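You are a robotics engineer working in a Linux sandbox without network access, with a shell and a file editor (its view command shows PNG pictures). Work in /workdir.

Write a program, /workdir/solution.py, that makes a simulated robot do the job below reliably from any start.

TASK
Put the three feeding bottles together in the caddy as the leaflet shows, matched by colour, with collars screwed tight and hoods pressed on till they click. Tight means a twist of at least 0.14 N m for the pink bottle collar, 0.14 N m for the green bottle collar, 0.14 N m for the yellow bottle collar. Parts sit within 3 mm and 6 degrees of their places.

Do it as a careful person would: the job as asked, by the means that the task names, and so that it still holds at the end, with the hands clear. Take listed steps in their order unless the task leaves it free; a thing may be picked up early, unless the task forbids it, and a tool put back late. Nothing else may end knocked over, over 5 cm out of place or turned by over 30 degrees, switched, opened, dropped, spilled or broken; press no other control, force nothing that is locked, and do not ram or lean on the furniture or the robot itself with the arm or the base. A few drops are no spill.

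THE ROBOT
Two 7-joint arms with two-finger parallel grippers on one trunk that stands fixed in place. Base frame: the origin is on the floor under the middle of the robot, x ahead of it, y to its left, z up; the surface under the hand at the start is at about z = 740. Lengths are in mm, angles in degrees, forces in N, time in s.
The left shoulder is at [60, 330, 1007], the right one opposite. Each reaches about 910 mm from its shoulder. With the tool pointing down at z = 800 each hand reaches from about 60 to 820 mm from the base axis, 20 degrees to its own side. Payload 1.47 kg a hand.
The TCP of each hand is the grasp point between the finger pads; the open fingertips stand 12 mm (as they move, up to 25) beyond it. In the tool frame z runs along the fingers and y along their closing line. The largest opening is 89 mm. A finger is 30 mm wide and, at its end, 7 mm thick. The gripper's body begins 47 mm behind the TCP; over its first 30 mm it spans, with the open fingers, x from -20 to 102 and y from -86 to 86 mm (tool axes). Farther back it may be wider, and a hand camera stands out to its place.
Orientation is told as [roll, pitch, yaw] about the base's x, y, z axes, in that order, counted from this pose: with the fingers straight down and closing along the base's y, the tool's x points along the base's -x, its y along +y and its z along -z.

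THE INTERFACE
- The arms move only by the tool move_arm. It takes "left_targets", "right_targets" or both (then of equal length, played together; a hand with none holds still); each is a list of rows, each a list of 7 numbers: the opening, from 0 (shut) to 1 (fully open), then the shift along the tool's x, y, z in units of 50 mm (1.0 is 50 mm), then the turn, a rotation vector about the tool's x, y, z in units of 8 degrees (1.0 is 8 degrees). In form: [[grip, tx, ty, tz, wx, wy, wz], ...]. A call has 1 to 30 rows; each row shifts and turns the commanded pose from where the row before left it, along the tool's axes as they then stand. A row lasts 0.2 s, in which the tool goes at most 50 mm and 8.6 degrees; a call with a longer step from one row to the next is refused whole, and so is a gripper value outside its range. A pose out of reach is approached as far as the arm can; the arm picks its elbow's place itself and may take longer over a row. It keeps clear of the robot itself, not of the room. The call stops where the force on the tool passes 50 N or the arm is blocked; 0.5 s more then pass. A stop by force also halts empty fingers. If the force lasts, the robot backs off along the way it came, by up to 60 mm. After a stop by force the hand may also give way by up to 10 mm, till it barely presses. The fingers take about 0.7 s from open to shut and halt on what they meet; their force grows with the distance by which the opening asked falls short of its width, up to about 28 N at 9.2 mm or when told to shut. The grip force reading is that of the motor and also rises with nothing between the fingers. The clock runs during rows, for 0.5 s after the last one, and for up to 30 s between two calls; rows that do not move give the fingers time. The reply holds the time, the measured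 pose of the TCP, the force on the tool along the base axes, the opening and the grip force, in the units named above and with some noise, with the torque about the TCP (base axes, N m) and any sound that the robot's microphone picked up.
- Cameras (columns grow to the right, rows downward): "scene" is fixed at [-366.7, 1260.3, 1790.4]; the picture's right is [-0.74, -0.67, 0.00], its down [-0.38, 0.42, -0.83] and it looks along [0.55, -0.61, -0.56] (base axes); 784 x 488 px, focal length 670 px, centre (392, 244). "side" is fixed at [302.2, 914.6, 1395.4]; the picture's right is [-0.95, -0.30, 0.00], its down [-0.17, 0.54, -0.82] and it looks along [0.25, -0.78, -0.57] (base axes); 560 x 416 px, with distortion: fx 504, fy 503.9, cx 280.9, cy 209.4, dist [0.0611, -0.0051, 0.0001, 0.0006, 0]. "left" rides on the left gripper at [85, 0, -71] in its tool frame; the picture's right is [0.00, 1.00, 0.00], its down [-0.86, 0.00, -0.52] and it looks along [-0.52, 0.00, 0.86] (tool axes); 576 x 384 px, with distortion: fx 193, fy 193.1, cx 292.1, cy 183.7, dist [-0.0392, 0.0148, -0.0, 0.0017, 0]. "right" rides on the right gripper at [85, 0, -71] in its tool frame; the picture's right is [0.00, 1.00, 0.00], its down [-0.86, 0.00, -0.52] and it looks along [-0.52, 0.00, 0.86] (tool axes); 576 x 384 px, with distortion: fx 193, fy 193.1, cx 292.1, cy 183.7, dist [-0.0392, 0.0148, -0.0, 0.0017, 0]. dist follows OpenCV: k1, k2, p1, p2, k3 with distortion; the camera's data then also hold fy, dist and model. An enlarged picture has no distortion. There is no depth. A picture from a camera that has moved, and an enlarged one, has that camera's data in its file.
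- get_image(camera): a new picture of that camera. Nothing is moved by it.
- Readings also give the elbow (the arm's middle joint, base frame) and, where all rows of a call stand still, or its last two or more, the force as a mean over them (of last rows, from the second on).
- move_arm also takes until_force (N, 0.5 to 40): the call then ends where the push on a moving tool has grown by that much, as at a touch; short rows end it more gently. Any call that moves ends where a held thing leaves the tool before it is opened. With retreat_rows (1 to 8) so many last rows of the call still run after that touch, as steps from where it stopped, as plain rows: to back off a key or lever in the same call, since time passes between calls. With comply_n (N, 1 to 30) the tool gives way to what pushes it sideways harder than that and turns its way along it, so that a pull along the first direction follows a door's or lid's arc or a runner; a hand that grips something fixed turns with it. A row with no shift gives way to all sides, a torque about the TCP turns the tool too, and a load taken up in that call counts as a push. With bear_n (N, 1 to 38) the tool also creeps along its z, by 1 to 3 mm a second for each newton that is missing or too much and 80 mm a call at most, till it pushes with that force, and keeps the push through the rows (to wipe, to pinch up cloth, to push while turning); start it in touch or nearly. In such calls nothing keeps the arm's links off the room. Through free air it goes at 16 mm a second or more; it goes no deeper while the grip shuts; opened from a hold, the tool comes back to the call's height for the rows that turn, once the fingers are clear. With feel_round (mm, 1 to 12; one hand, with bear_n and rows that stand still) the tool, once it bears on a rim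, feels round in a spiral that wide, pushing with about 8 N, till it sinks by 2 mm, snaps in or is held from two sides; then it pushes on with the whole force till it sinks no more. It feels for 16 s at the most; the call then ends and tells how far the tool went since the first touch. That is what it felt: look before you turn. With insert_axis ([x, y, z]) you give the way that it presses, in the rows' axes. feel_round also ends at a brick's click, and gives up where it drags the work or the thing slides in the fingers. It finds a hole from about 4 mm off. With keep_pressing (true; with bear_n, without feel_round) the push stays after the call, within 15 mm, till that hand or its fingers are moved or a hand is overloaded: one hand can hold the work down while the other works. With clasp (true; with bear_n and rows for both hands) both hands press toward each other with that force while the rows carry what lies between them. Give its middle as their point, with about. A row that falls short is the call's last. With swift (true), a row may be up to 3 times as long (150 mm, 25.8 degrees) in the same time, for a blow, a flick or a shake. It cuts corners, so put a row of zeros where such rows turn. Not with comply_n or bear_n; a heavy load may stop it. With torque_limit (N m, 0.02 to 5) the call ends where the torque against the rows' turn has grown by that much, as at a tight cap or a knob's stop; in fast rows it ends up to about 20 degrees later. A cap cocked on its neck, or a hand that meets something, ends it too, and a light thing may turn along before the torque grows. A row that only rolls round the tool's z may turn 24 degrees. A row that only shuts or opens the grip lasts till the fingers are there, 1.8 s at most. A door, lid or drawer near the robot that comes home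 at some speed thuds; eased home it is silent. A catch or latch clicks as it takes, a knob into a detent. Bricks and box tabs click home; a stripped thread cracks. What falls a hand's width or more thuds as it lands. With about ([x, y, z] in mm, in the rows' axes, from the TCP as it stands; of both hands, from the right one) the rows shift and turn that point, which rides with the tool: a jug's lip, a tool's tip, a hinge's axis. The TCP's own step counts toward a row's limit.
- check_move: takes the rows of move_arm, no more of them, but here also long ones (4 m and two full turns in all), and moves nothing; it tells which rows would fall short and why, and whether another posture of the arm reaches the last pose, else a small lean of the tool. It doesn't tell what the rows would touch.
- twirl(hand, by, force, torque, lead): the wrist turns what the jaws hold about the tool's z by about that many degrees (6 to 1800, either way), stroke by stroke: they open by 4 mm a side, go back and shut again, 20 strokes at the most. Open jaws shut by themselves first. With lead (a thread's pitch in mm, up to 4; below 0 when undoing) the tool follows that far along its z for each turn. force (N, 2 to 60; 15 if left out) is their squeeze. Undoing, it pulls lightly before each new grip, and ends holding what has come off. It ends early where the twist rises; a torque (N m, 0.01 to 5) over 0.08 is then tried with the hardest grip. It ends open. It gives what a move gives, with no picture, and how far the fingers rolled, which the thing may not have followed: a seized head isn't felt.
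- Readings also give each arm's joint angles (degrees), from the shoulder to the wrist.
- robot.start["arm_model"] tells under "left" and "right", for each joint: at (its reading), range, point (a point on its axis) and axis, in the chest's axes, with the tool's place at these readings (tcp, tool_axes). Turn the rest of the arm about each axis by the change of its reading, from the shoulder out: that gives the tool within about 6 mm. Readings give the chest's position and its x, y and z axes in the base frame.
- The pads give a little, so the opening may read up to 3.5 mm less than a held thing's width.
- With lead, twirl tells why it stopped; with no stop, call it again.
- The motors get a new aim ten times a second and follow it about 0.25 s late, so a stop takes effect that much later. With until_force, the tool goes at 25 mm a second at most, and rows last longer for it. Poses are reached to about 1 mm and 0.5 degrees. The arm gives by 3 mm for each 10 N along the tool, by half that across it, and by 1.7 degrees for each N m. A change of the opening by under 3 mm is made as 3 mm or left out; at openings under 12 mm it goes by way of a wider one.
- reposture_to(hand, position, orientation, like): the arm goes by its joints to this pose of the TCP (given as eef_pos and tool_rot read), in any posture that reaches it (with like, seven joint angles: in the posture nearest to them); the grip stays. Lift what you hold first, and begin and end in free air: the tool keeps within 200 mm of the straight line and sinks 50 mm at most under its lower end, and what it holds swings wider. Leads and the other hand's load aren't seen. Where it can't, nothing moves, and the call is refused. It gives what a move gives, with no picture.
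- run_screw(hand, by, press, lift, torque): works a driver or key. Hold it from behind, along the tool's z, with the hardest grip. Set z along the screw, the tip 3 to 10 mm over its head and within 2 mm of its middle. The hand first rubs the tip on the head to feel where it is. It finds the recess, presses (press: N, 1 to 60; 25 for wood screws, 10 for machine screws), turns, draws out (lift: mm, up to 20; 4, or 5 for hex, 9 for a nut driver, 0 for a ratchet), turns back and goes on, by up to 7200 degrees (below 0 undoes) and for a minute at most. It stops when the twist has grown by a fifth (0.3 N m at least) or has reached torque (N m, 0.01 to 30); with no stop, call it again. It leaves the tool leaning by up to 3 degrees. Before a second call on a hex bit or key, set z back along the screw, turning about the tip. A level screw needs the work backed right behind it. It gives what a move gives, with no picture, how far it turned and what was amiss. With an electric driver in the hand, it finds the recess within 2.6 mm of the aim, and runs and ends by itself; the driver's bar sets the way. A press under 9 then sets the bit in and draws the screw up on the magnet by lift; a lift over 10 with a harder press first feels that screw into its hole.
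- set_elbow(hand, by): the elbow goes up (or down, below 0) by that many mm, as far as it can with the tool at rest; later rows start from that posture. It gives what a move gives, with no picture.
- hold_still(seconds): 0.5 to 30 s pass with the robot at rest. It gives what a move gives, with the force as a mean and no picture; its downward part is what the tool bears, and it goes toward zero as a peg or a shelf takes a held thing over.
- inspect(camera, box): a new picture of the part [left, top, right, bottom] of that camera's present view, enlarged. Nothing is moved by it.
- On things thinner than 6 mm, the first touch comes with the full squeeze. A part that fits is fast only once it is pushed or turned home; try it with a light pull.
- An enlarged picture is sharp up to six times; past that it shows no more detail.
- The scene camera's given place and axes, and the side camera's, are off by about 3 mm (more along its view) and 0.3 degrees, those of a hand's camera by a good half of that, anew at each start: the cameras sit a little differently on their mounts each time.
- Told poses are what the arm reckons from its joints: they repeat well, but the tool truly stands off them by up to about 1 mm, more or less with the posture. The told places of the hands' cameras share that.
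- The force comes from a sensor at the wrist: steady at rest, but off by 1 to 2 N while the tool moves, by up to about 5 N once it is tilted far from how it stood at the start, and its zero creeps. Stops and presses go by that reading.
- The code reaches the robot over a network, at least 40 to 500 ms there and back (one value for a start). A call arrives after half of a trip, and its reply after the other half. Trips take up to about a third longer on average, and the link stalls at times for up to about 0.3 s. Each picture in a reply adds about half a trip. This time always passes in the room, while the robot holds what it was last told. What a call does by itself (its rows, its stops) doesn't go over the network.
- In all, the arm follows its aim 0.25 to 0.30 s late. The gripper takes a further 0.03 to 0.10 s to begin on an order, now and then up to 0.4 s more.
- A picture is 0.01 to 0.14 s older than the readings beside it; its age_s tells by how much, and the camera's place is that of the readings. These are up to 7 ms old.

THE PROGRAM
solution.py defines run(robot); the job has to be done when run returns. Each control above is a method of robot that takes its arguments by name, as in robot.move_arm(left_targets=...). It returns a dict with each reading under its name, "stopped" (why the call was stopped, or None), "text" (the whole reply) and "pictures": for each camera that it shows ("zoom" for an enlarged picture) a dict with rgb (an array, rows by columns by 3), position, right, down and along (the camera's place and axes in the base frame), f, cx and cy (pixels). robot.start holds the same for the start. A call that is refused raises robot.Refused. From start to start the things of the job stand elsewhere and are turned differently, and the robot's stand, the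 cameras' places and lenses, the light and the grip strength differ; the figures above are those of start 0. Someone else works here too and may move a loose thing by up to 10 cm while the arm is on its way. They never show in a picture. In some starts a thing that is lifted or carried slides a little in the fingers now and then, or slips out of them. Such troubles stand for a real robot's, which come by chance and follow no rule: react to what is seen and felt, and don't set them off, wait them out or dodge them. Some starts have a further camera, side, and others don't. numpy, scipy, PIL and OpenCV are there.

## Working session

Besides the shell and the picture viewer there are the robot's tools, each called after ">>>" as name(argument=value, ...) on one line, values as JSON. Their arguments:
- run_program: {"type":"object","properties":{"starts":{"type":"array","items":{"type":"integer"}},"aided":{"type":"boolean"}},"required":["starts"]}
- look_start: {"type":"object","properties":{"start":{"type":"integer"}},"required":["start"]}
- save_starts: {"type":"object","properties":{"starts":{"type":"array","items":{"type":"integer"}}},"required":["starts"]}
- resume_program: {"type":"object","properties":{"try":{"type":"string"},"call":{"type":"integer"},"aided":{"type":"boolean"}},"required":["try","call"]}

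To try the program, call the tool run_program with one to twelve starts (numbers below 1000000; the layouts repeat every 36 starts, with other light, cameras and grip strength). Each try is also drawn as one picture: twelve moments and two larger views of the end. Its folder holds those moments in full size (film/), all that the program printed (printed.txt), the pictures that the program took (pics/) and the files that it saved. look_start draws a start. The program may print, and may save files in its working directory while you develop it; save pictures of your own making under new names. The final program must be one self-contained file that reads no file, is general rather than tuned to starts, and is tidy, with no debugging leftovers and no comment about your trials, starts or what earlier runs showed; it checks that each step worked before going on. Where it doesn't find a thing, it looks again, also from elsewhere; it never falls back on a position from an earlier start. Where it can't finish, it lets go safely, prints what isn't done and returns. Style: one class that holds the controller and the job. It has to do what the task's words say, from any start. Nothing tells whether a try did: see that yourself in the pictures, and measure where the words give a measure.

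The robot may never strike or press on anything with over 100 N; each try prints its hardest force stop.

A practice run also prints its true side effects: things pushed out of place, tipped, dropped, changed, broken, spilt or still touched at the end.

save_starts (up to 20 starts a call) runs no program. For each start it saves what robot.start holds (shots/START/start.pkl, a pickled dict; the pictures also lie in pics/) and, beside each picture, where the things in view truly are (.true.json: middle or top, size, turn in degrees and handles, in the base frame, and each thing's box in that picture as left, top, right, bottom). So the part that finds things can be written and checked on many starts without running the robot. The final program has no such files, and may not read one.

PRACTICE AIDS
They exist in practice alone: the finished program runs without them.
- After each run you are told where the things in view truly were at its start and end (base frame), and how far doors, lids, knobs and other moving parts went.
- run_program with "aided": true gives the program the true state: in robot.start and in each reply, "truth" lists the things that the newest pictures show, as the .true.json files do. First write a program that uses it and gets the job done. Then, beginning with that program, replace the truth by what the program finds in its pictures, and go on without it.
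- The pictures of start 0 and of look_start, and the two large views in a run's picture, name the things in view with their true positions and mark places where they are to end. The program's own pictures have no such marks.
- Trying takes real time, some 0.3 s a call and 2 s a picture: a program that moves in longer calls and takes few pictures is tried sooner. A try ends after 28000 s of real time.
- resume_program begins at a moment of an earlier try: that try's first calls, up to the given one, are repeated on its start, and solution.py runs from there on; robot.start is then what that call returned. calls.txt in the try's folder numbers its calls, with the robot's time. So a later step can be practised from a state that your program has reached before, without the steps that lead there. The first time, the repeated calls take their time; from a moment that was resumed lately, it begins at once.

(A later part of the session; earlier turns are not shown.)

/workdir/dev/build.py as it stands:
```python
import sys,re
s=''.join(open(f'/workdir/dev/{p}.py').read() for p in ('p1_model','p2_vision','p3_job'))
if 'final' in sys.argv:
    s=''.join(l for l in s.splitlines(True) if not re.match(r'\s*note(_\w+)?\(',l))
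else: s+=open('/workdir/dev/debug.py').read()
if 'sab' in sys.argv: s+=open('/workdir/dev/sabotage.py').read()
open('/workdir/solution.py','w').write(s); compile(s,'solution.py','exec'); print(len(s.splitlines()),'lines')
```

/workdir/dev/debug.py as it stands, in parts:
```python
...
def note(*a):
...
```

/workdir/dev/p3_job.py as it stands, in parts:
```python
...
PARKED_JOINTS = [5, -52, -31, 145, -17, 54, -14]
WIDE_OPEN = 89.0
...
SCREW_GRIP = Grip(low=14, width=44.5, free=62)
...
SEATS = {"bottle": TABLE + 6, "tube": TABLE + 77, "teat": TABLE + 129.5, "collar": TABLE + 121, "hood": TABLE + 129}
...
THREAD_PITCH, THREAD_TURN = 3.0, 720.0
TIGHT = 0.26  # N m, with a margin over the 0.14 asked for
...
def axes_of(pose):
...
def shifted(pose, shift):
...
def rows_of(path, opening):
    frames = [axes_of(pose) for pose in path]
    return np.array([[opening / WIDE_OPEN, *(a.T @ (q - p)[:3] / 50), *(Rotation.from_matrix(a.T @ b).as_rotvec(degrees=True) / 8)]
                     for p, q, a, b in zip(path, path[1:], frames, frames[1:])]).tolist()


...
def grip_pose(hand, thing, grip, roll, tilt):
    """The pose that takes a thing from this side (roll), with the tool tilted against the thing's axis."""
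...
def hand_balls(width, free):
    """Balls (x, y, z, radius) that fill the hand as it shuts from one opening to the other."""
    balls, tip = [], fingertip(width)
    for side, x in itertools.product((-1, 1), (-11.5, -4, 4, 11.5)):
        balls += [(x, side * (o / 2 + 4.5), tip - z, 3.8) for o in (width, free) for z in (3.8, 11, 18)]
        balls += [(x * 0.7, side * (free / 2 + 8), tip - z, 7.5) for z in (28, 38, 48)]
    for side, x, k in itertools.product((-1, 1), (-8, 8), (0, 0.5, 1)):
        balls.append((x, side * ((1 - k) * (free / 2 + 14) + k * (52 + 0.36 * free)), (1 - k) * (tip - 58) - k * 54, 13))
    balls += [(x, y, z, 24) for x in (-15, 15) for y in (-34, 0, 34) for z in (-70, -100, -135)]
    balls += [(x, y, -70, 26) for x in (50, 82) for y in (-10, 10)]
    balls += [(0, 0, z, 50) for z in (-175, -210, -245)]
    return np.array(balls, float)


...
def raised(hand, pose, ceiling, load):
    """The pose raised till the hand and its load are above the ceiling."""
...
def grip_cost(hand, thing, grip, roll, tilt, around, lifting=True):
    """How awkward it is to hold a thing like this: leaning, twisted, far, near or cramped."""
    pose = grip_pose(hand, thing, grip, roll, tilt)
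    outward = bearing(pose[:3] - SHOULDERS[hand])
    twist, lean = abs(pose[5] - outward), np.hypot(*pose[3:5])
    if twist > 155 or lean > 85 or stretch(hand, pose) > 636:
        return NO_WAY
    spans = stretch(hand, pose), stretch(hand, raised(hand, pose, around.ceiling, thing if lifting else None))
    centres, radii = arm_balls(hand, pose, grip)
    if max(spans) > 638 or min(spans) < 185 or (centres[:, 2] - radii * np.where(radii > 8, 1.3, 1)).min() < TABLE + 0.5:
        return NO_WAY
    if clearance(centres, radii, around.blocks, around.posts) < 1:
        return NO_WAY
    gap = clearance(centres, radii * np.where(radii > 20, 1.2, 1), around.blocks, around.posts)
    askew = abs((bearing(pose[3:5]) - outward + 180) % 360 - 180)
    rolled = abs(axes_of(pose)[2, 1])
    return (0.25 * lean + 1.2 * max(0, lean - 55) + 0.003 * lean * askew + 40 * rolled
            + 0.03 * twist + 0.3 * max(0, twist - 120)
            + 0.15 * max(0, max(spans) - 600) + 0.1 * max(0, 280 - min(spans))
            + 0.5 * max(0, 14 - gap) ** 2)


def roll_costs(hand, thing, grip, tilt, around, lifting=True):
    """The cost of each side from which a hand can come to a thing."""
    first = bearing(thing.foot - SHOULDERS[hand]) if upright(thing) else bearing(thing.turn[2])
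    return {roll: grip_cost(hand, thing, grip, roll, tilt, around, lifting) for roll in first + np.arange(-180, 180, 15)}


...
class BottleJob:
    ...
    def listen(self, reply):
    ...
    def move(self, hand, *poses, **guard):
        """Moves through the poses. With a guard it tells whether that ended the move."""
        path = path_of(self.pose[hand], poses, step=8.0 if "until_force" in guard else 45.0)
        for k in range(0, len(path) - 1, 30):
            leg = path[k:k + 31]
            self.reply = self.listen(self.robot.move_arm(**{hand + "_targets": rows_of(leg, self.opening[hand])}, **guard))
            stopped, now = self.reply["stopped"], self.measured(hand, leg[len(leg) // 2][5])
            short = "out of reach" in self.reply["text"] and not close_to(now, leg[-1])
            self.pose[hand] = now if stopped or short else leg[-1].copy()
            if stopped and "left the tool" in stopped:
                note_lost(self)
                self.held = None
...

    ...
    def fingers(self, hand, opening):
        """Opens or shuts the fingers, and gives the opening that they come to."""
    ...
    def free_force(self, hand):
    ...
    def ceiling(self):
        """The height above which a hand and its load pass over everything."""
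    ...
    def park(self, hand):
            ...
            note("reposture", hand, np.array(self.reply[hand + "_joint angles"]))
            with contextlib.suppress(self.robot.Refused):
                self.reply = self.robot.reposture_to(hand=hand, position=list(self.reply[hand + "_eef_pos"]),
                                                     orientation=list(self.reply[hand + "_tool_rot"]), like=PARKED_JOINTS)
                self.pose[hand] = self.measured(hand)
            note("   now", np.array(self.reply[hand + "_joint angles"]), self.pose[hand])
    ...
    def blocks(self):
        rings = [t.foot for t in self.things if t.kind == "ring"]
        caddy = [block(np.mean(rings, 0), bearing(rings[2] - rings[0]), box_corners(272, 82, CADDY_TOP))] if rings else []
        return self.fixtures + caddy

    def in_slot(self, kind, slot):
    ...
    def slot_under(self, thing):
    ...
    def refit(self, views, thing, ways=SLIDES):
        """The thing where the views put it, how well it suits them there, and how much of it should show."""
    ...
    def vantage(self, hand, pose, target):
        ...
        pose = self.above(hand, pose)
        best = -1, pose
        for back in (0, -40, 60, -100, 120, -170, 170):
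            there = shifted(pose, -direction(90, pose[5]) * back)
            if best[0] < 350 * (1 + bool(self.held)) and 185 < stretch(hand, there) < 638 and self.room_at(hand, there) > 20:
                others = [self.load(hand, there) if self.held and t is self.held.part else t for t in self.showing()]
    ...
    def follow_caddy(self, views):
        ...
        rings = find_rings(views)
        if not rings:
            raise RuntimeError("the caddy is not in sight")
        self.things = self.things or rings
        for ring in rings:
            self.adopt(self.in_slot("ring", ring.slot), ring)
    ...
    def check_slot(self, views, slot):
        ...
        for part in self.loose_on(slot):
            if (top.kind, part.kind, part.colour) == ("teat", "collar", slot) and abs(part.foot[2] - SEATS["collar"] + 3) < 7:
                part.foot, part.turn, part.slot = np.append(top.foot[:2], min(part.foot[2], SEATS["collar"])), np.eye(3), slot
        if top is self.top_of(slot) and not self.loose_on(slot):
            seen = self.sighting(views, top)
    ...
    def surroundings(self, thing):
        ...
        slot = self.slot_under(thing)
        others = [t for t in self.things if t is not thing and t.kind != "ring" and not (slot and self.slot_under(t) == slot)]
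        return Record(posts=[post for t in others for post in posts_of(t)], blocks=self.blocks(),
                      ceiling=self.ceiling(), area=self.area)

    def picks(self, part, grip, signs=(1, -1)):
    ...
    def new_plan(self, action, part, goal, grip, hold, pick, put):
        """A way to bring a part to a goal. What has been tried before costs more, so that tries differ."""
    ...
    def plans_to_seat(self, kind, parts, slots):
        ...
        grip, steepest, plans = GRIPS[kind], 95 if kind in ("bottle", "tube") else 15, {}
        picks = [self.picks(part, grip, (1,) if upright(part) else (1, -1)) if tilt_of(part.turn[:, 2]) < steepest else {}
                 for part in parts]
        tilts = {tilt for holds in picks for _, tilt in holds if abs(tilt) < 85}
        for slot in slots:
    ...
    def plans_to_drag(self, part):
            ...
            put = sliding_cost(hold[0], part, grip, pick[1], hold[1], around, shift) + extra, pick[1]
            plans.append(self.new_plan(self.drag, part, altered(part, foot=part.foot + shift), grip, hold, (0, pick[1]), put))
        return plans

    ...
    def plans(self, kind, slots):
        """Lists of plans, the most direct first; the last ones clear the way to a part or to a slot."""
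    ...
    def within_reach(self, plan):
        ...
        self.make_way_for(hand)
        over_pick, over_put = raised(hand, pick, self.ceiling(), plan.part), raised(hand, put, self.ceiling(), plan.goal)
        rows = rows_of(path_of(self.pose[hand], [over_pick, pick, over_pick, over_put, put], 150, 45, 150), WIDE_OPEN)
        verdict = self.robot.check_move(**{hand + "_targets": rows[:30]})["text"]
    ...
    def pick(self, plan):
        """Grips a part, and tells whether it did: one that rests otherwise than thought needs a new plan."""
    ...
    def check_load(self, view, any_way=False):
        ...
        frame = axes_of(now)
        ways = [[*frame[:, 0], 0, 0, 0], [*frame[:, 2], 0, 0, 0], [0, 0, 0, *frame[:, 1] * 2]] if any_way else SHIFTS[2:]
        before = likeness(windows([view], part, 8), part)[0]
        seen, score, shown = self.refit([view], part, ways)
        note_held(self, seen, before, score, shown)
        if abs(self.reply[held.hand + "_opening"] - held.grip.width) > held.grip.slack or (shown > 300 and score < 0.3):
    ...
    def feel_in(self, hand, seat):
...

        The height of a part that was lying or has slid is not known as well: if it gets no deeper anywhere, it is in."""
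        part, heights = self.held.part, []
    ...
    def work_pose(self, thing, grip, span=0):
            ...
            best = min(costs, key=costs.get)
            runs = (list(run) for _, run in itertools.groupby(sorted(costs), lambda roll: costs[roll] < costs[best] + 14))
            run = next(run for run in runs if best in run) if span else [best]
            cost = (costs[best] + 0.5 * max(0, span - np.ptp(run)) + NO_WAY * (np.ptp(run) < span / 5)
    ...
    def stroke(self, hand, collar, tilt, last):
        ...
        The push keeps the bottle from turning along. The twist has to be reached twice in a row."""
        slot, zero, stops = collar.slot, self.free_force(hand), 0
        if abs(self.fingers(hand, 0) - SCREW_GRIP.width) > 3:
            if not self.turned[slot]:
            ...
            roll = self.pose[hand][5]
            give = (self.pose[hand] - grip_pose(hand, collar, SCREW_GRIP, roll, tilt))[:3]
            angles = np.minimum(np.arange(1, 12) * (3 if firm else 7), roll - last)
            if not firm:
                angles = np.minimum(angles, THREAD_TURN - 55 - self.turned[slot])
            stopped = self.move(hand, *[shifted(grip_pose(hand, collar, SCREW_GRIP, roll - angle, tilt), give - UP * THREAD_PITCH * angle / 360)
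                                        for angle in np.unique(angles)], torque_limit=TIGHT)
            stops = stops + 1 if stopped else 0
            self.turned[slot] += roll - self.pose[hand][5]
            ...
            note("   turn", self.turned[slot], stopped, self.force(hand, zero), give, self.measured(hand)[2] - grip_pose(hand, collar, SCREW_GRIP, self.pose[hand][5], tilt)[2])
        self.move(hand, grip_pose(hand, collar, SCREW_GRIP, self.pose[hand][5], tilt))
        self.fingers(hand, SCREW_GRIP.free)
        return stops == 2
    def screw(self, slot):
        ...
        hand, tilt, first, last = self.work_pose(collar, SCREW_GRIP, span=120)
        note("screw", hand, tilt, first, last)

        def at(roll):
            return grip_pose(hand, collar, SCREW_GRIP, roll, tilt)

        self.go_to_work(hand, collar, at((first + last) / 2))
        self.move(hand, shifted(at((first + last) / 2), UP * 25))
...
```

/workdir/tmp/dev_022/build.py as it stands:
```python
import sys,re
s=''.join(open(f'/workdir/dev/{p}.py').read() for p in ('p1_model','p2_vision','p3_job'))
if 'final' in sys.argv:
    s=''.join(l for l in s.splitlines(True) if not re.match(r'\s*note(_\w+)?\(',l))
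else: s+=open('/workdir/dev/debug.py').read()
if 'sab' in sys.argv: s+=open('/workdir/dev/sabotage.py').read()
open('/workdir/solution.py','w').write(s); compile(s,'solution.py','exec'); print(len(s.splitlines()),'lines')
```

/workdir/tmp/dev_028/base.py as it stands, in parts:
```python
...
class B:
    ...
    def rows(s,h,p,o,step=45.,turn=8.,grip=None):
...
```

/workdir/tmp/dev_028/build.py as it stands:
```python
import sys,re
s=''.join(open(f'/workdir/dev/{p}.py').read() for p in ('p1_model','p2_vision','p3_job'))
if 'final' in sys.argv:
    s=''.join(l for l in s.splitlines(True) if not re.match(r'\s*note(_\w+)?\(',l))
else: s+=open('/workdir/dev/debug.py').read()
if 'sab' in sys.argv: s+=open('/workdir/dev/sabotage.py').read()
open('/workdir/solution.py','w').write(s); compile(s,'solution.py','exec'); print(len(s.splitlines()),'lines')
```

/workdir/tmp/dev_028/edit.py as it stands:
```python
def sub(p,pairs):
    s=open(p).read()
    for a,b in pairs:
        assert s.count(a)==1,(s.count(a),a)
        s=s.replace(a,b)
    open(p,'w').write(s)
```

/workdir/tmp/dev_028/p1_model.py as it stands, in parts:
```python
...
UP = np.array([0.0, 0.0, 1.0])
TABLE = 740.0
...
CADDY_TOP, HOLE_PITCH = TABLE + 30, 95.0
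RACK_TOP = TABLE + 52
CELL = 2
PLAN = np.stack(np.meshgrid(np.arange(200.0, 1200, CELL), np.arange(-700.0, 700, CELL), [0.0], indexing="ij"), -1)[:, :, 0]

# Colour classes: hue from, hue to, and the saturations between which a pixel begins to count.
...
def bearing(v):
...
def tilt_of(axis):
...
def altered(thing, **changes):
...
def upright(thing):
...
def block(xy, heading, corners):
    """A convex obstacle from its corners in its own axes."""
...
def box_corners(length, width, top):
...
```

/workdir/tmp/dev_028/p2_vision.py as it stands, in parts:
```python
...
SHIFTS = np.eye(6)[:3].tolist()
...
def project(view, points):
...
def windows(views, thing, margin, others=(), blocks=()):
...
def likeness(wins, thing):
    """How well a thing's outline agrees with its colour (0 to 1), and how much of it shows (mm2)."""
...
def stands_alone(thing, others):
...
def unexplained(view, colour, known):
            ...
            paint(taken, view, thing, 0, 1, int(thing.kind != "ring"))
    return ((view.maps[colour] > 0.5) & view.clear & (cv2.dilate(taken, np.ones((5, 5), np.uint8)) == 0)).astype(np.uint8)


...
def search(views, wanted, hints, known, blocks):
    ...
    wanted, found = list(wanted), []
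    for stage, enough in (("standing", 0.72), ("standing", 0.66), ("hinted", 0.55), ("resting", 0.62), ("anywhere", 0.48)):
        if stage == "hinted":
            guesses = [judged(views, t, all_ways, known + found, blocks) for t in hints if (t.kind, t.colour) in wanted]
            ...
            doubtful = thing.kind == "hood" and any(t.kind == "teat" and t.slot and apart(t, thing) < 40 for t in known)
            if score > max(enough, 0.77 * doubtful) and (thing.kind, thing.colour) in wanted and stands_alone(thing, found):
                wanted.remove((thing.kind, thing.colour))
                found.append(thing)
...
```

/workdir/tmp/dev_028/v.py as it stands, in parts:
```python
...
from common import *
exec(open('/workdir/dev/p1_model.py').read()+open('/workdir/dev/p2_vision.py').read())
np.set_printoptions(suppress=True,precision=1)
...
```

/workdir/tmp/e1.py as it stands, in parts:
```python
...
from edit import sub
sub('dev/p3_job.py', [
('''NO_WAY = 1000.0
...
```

```bash
cd /workdir && cp -r tmp/dev_028 tmp/dev_033 && cp dev/p*.py tmp/dev_033/ && cat > tmp/e2.py <<'E'
import sys; sys.path.insert(0,'dev')
from edit import sub
sub('dev/p1_model.py', [
('''CELL = 2
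PLAN = np.stack(np.meshgrid(np.arange(200.0, 1200, CELL), np.arange(-700.0, 700, CELL), [0.0], indexing="ij"), -1)[:, :, 0]
''','''CELL = 2  # of the plan, a grid of places over the table
PLAN = np.mgrid[200.0:1200:CELL, -700:700:CELL, 0:1].transpose(1, 2, 3, 0)[:, :, 0]
'''),
])
sub('dev/p2_vision.py', [
('''    return ((view.maps[colour] > 0.5) & view.clear & (cv2.dilate(taken, np.ones((5, 5), np.uint8)) == 0)).astype(np.uint8)
''','''    free = cv2.dilate(taken, np.ones((5, 5), np.uint8)) == 0
    return ((view.maps[colour] > 0.5) & view.clear & free).astype(np.uint8)
'''),
('''    for stage, enough in (("standing", 0.72), ("standing", 0.66), ("hinted", 0.55), ("resting", 0.62), ("anywhere", 0.48)):
''','''    stages = ("standing", 0.72), ("standing", 0.66), ("hinted", 0.55), ("resting", 0.62), ("anywhere", 0.48)
    for stage, enough in stages:
'''),
('''            if score > max(enough, 0.77 * doubtful) and (thing.kind, thing.colour) in wanted and stands_alone(thing, found):
''','''            sure = score > max(enough, 0.77 * doubtful)
            if sure and (thing.kind, thing.colour) in wanted and stands_alone(thing, found):
'''),
])
sub('dev/p3_job.py', [
('''    frames = [axes_of(pose) for pose in path]
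    return np.array([[opening / WIDE_OPEN, *(a.T @ (q - p)[:3] / 50), *(Rotation.from_matrix(a.T @ b).as_rotvec(degrees=True) / 8)]
                     for p, q, a, b in zip(path, path[1:], frames, frames[1:])]).tolist()
''','''    rows = []
    for pose, next_pose in itertools.pairwise(path):
        frame = axes_of(pose)
        turn = Rotation.from_matrix(frame.T @ axes_of(next_pose)).as_rotvec(degrees=True)
        rows.append([opening / WIDE_OPEN, *(frame.T @ (next_pose - pose)[:3] / 50), *(turn / 8)])
    return np.array(rows).tolist()
'''),
('''        balls.append((x, side * ((1 - k) * (free / 2 + 14) + k * (52 + 0.36 * free)), (1 - k) * (tip - 58) - k * 54, 13))
''','''        y, z = (1 - k) * np.array([free / 2 + 14, tip - 58]) + k * np.array([52 + 0.36 * free, -54])
        balls.append((x, side * y, z, 13))
'''),
('''    if max(spans) > 638 or min(spans) < 185 or (centres[:, 2] - radii * np.where(radii > 8, 1.3, 1)).min() < TABLE + 0.5:
''','''    lowest = (centres[:, 2] - radii * np.where(radii > 8, 1.3, 1)).min()
    if max(spans) > 638 or min(spans) < 185 or lowest < TABLE + 0.5:
'''),
('''    return {roll: grip_cost(hand, thing, grip, roll, tilt, around, lifting) for roll in first + np.arange(-180, 180, 15)}
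''','''    rolls = first + np.arange(-180, 180, 15)
    return {roll: grip_cost(hand, thing, grip, roll, tilt, around, lifting) for roll in rolls}
'''),
('''            self.reply = self.listen(self.robot.move_arm(**{hand + "_targets": rows_of(leg, self.opening[hand])}, **guard))
''','''            targets = {hand + "_targets": rows_of(leg, self.opening[hand])}
            self.reply = self.listen(self.robot.move_arm(**targets, **guard))
'''),
('''            with contextlib.suppress(self.robot.Refused):
                self.reply = self.robot.reposture_to(hand=hand, position=list(self.reply[hand + "_eef_pos"]),
                                                     orientation=list(self.reply[hand + "_tool_rot"]), like=PARKED_JOINTS)
''','''            here = {"position": list(self.reply[hand + "_eef_pos"]), "orientation": list(self.reply[hand + "_tool_rot"])}
            with contextlib.suppress(self.robot.Refused):
                self.reply = self.robot.reposture_to(hand=hand, like=PARKED_JOINTS, **here)
'''.replace('''here = {"position": list(self.reply[hand + "_eef_pos"]), "orientation": list(self.reply[hand + "_tool_rot"])}''','''here = dict(position=list(self.reply[hand + "_eef_pos"]), orientation=list(self.reply[hand + "_tool_rot"]))''')),
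('''        caddy = [block(np.mean(rings, 0), bearing(rings[2] - rings[0]), box_corners(272, 82, CADDY_TOP))] if rings else []
        return self.fixtures + caddy
''','''        if not rings:
            return self.fixtures
        return self.fixtures + [block(np.mean(rings, 0), bearing(rings[2] - rings[0]), box_corners(272, 82, CADDY_TOP))]
'''),
('''        best = -1, pose
''','''        best, enough = (-1, pose), 700 if self.held else 350
'''),
('''            if best[0] < 350 * (1 + bool(self.held)) and 185''','''            if best[0] < enough and 185'''),
('''            if (top.kind, part.kind, part.colour) == ("teat", "collar", slot) and abs(part.foot[2] - SEATS["collar"] + 3) < 7:
                part.foot, part.turn, part.slot = np.append(top.foot[:2], min(part.foot[2], SEATS["collar"])), np.eye(3), slot
''','''            height = part.foot[2] - SEATS["collar"]
            if (top.kind, part.kind, part.colour) == ("teat", "collar", slot) and -10 < height < 4:
                part.foot = np.append(top.foot[:2], SEATS["collar"] + min(height, 0))
                part.turn, part.slot = np.eye(3), slot
'''),
('''        others = [t for t in self.things if t is not thing and t.kind != "ring" and not (slot and self.slot_under(t) == slot)]
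''','''        others = [t for t in self.things
                  if t is not thing and t.kind != "ring" and not (slot and self.slot_under(t) == slot)]
'''),
('''        picks = [self.picks(part, grip, (1,) if upright(part) else (1, -1)) if tilt_of(part.turn[:, 2]) < steepest else {}
                 for part in parts]
''','''        picks = [self.picks(part, grip, (1,) if upright(part) else (1, -1))
                 if tilt_of(part.turn[:, 2]) < steepest else {} for part in parts]
'''),
('''            plans.append(self.new_plan(self.drag, part, altered(part, foot=part.foot + shift), grip, hold, (0, pick[1]), put))
''','''            goal = altered(part, foot=part.foot + shift)
            plans.append(self.new_plan(self.drag, part, goal, grip, hold, (0, pick[1]), put))
'''),
('''        over_pick, over_put = raised(hand, pick, self.ceiling(), plan.part), raised(hand, put, self.ceiling(), plan.goal)
''','''        over_pick = raised(hand, pick, self.ceiling(), plan.part)
        over_put = raised(hand, put, self.ceiling(), plan.goal)
'''),
('''        ways = [[*frame[:, 0], 0, 0, 0], [*frame[:, 2], 0, 0, 0], [0, 0, 0, *frame[:, 1] * 2]] if any_way else SHIFTS[2:]
        before = likeness(windows([view], part, 8), part)[0]
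        seen, score, shown = self.refit([view], part, ways)
''','''        between_pads = [[*frame[:, 0], 0, 0, 0], [*frame[:, 2], 0, 0, 0], [0, 0, 0, *frame[:, 1] * 2]]
        before = likeness(windows([view], part, 8), part)[0]
        seen, score, shown = self.refit([view], part, between_pads if any_way else SHIFTS[2:])
'''),
('''        The height of a part that was lying or has slid is not known as well: if it gets no deeper anywhere, it is in."""''',
 '''        A part that was lying or has slid is held less exactly: if it gets no deeper anywhere, it is in."""'''),
('''            runs = (list(run) for _, run in itertools.groupby(sorted(costs), lambda roll: costs[roll] < costs[best] + 14))
''','''            good = {roll: cost < costs[best] + 14 for roll, cost in costs.items()}
            runs = (list(run) for _, run in itertools.groupby(sorted(costs), good.get))
'''),
('''            stopped = self.move(hand, *[shifted(grip_pose(hand, collar, SCREW_GRIP, roll - angle, tilt), give - UP * THREAD_PITCH * angle / 360)
                                        for angle in np.unique(angles)], torque_limit=TIGHT)
''','''            helix = [shifted(at(roll - angle), give - UP * THREAD_PITCH * angle / 360) for angle in np.unique(angles)]
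            stopped = self.move(hand, *helix, torque_limit=TIGHT)
'''),
('''        slot, zero, stops = collar.slot, self.free_force(hand), 0
''','''        at = functools.partial(grip_pose, hand, collar, SCREW_GRIP, tilt=tilt)
        slot, zero, stops = collar.slot, self.free_force(hand), 0
'''),
('''            give = (self.pose[hand] - grip_pose(hand, collar, SCREW_GRIP, roll, tilt))[:3]
''','''            give = (self.pose[hand] - at(roll))[:3]
'''),
('''        self.move(hand, grip_pose(hand, collar, SCREW_GRIP, self.pose[hand][5], tilt))
        self.fingers(hand, SCREW_GRIP.free)''','''        self.move(hand, at(self.pose[hand][5]))
        self.fingers(hand, SCREW_GRIP.free)'''),
('''        note("screw", hand, tilt, first, last)

        def at(roll):
            return grip_pose(hand, collar, SCREW_GRIP, roll, tilt)

''','''        note("screw", hand, tilt, first, last)
        at = functools.partial(grip_pose, hand, collar, SCREW_GRIP, tilt=tilt)
'''),
])
E
python tmp/e2.py && python dev/build.py final && awk 'length>120 {print FNR": "length": "$0}' solution.py | cut -c1-175; python - <<'E'
import ast,re,numpy as np,sys
sys.path.insert(0,'/workdir')
src=open('/workdir/solution.py').read(); T=ast.parse(src)
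names=[n.name for n in ast.walk(T) if isinstance(n,ast.FunctionDef)]+[t.id for n in T.body if isinstance(n,ast.Assign) for tt in n.targets for t in ast.walk(tt) if isinstance(t,ast.Name)]
print('unused:',[n for n in names if len(re.findall(r'\b'+n+r'\b',src))<2])
for f in ast.walk(T):
    if isinstance(f,ast.FunctionDef):
        st={n.id for n in ast.walk(f) if isinstance(n,ast.Name) and isinstance(n.ctx,ast.Store)}|{a.arg for a in f.args.args}
        ld={n.id for n in ast.walk(f) if isinstance(n,ast.Name) and isinstance(n.ctx,ast.Load)}
        if st-ld-{'_','self'}: print(f.name,st-ld-{'_','self'})
import solution as S
old=np.stack(np.meshgrid(np.arange(200.0, 1200, 2), np.arange(-700.0, 700, 2), [0.0], indexing="ij"), -1)[:, :, 0]
print(S.PLAN.shape,np.array_equal(old,S.PLAN),S.PLAN.dtype,(S.PLAN+S.UP).flags['C_CONTIGUOUS'], S.project(S.Record(position=np.zeros(3),axes=np.eye(3),centre=np.zeros(2),f=1),S.PLAN+S.UP).astype(np.float32).flags['C_CONTIGUOUS'])
E
```

```text
1503 lines
unused: ['__init__']
(500, 700, 3) True float64 False True
```

```bash
cd /workdir && python dev/build.py && rm -rf tmp/dev_034 && mkdir tmp/dev_034 && cp dev/*.py tmp/dev_034/ && cat dev/brief.py | head -30
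```

```text
1655 lines
# brief.py RUNPREFIX : what happened in each try
import sys,glob,re
for d in sorted(glob.glob(f'/workdir/runs/{sys.argv[1]}*')):
    print('==',d.split('/')[-1]); last=None
    try: L=open(d+'/log.txt').read().splitlines()
    except OSError: print(open(d+'/printed.txt').read()[-1500:]); continue
    for l in L:
        l=re.sub(r', ',',',l).replace('.0,',',').replace('.0]',']')
        if 'PLAN' in l and ('-> (' in l or not re.search(r'\] 0 \[',l)): print(re.sub(r' \[[^\]]*\] \[[^\]]*\] t.*','',l)[:120])
        elif re.search(r'PRINT|LOST|DROP|Traceback|Error|cpu',l) and 'on purpose' not in l and 'slipped out' not in l: print(l.replace('PRINT ','')[:150])
        elif re.match(r'#\d+       \w+ \w+ \[',l):
            k=re.sub(r' \(\[.*\)','',re.sub(r'^#\d+ +','',l))
            if last!=k.split('[')[0]+k.split('tilt')[1][:4]: print('   ',l.split()[0],k[:110])
            last=k.split('[')[0]+k.split('tilt')[1][:4]
```

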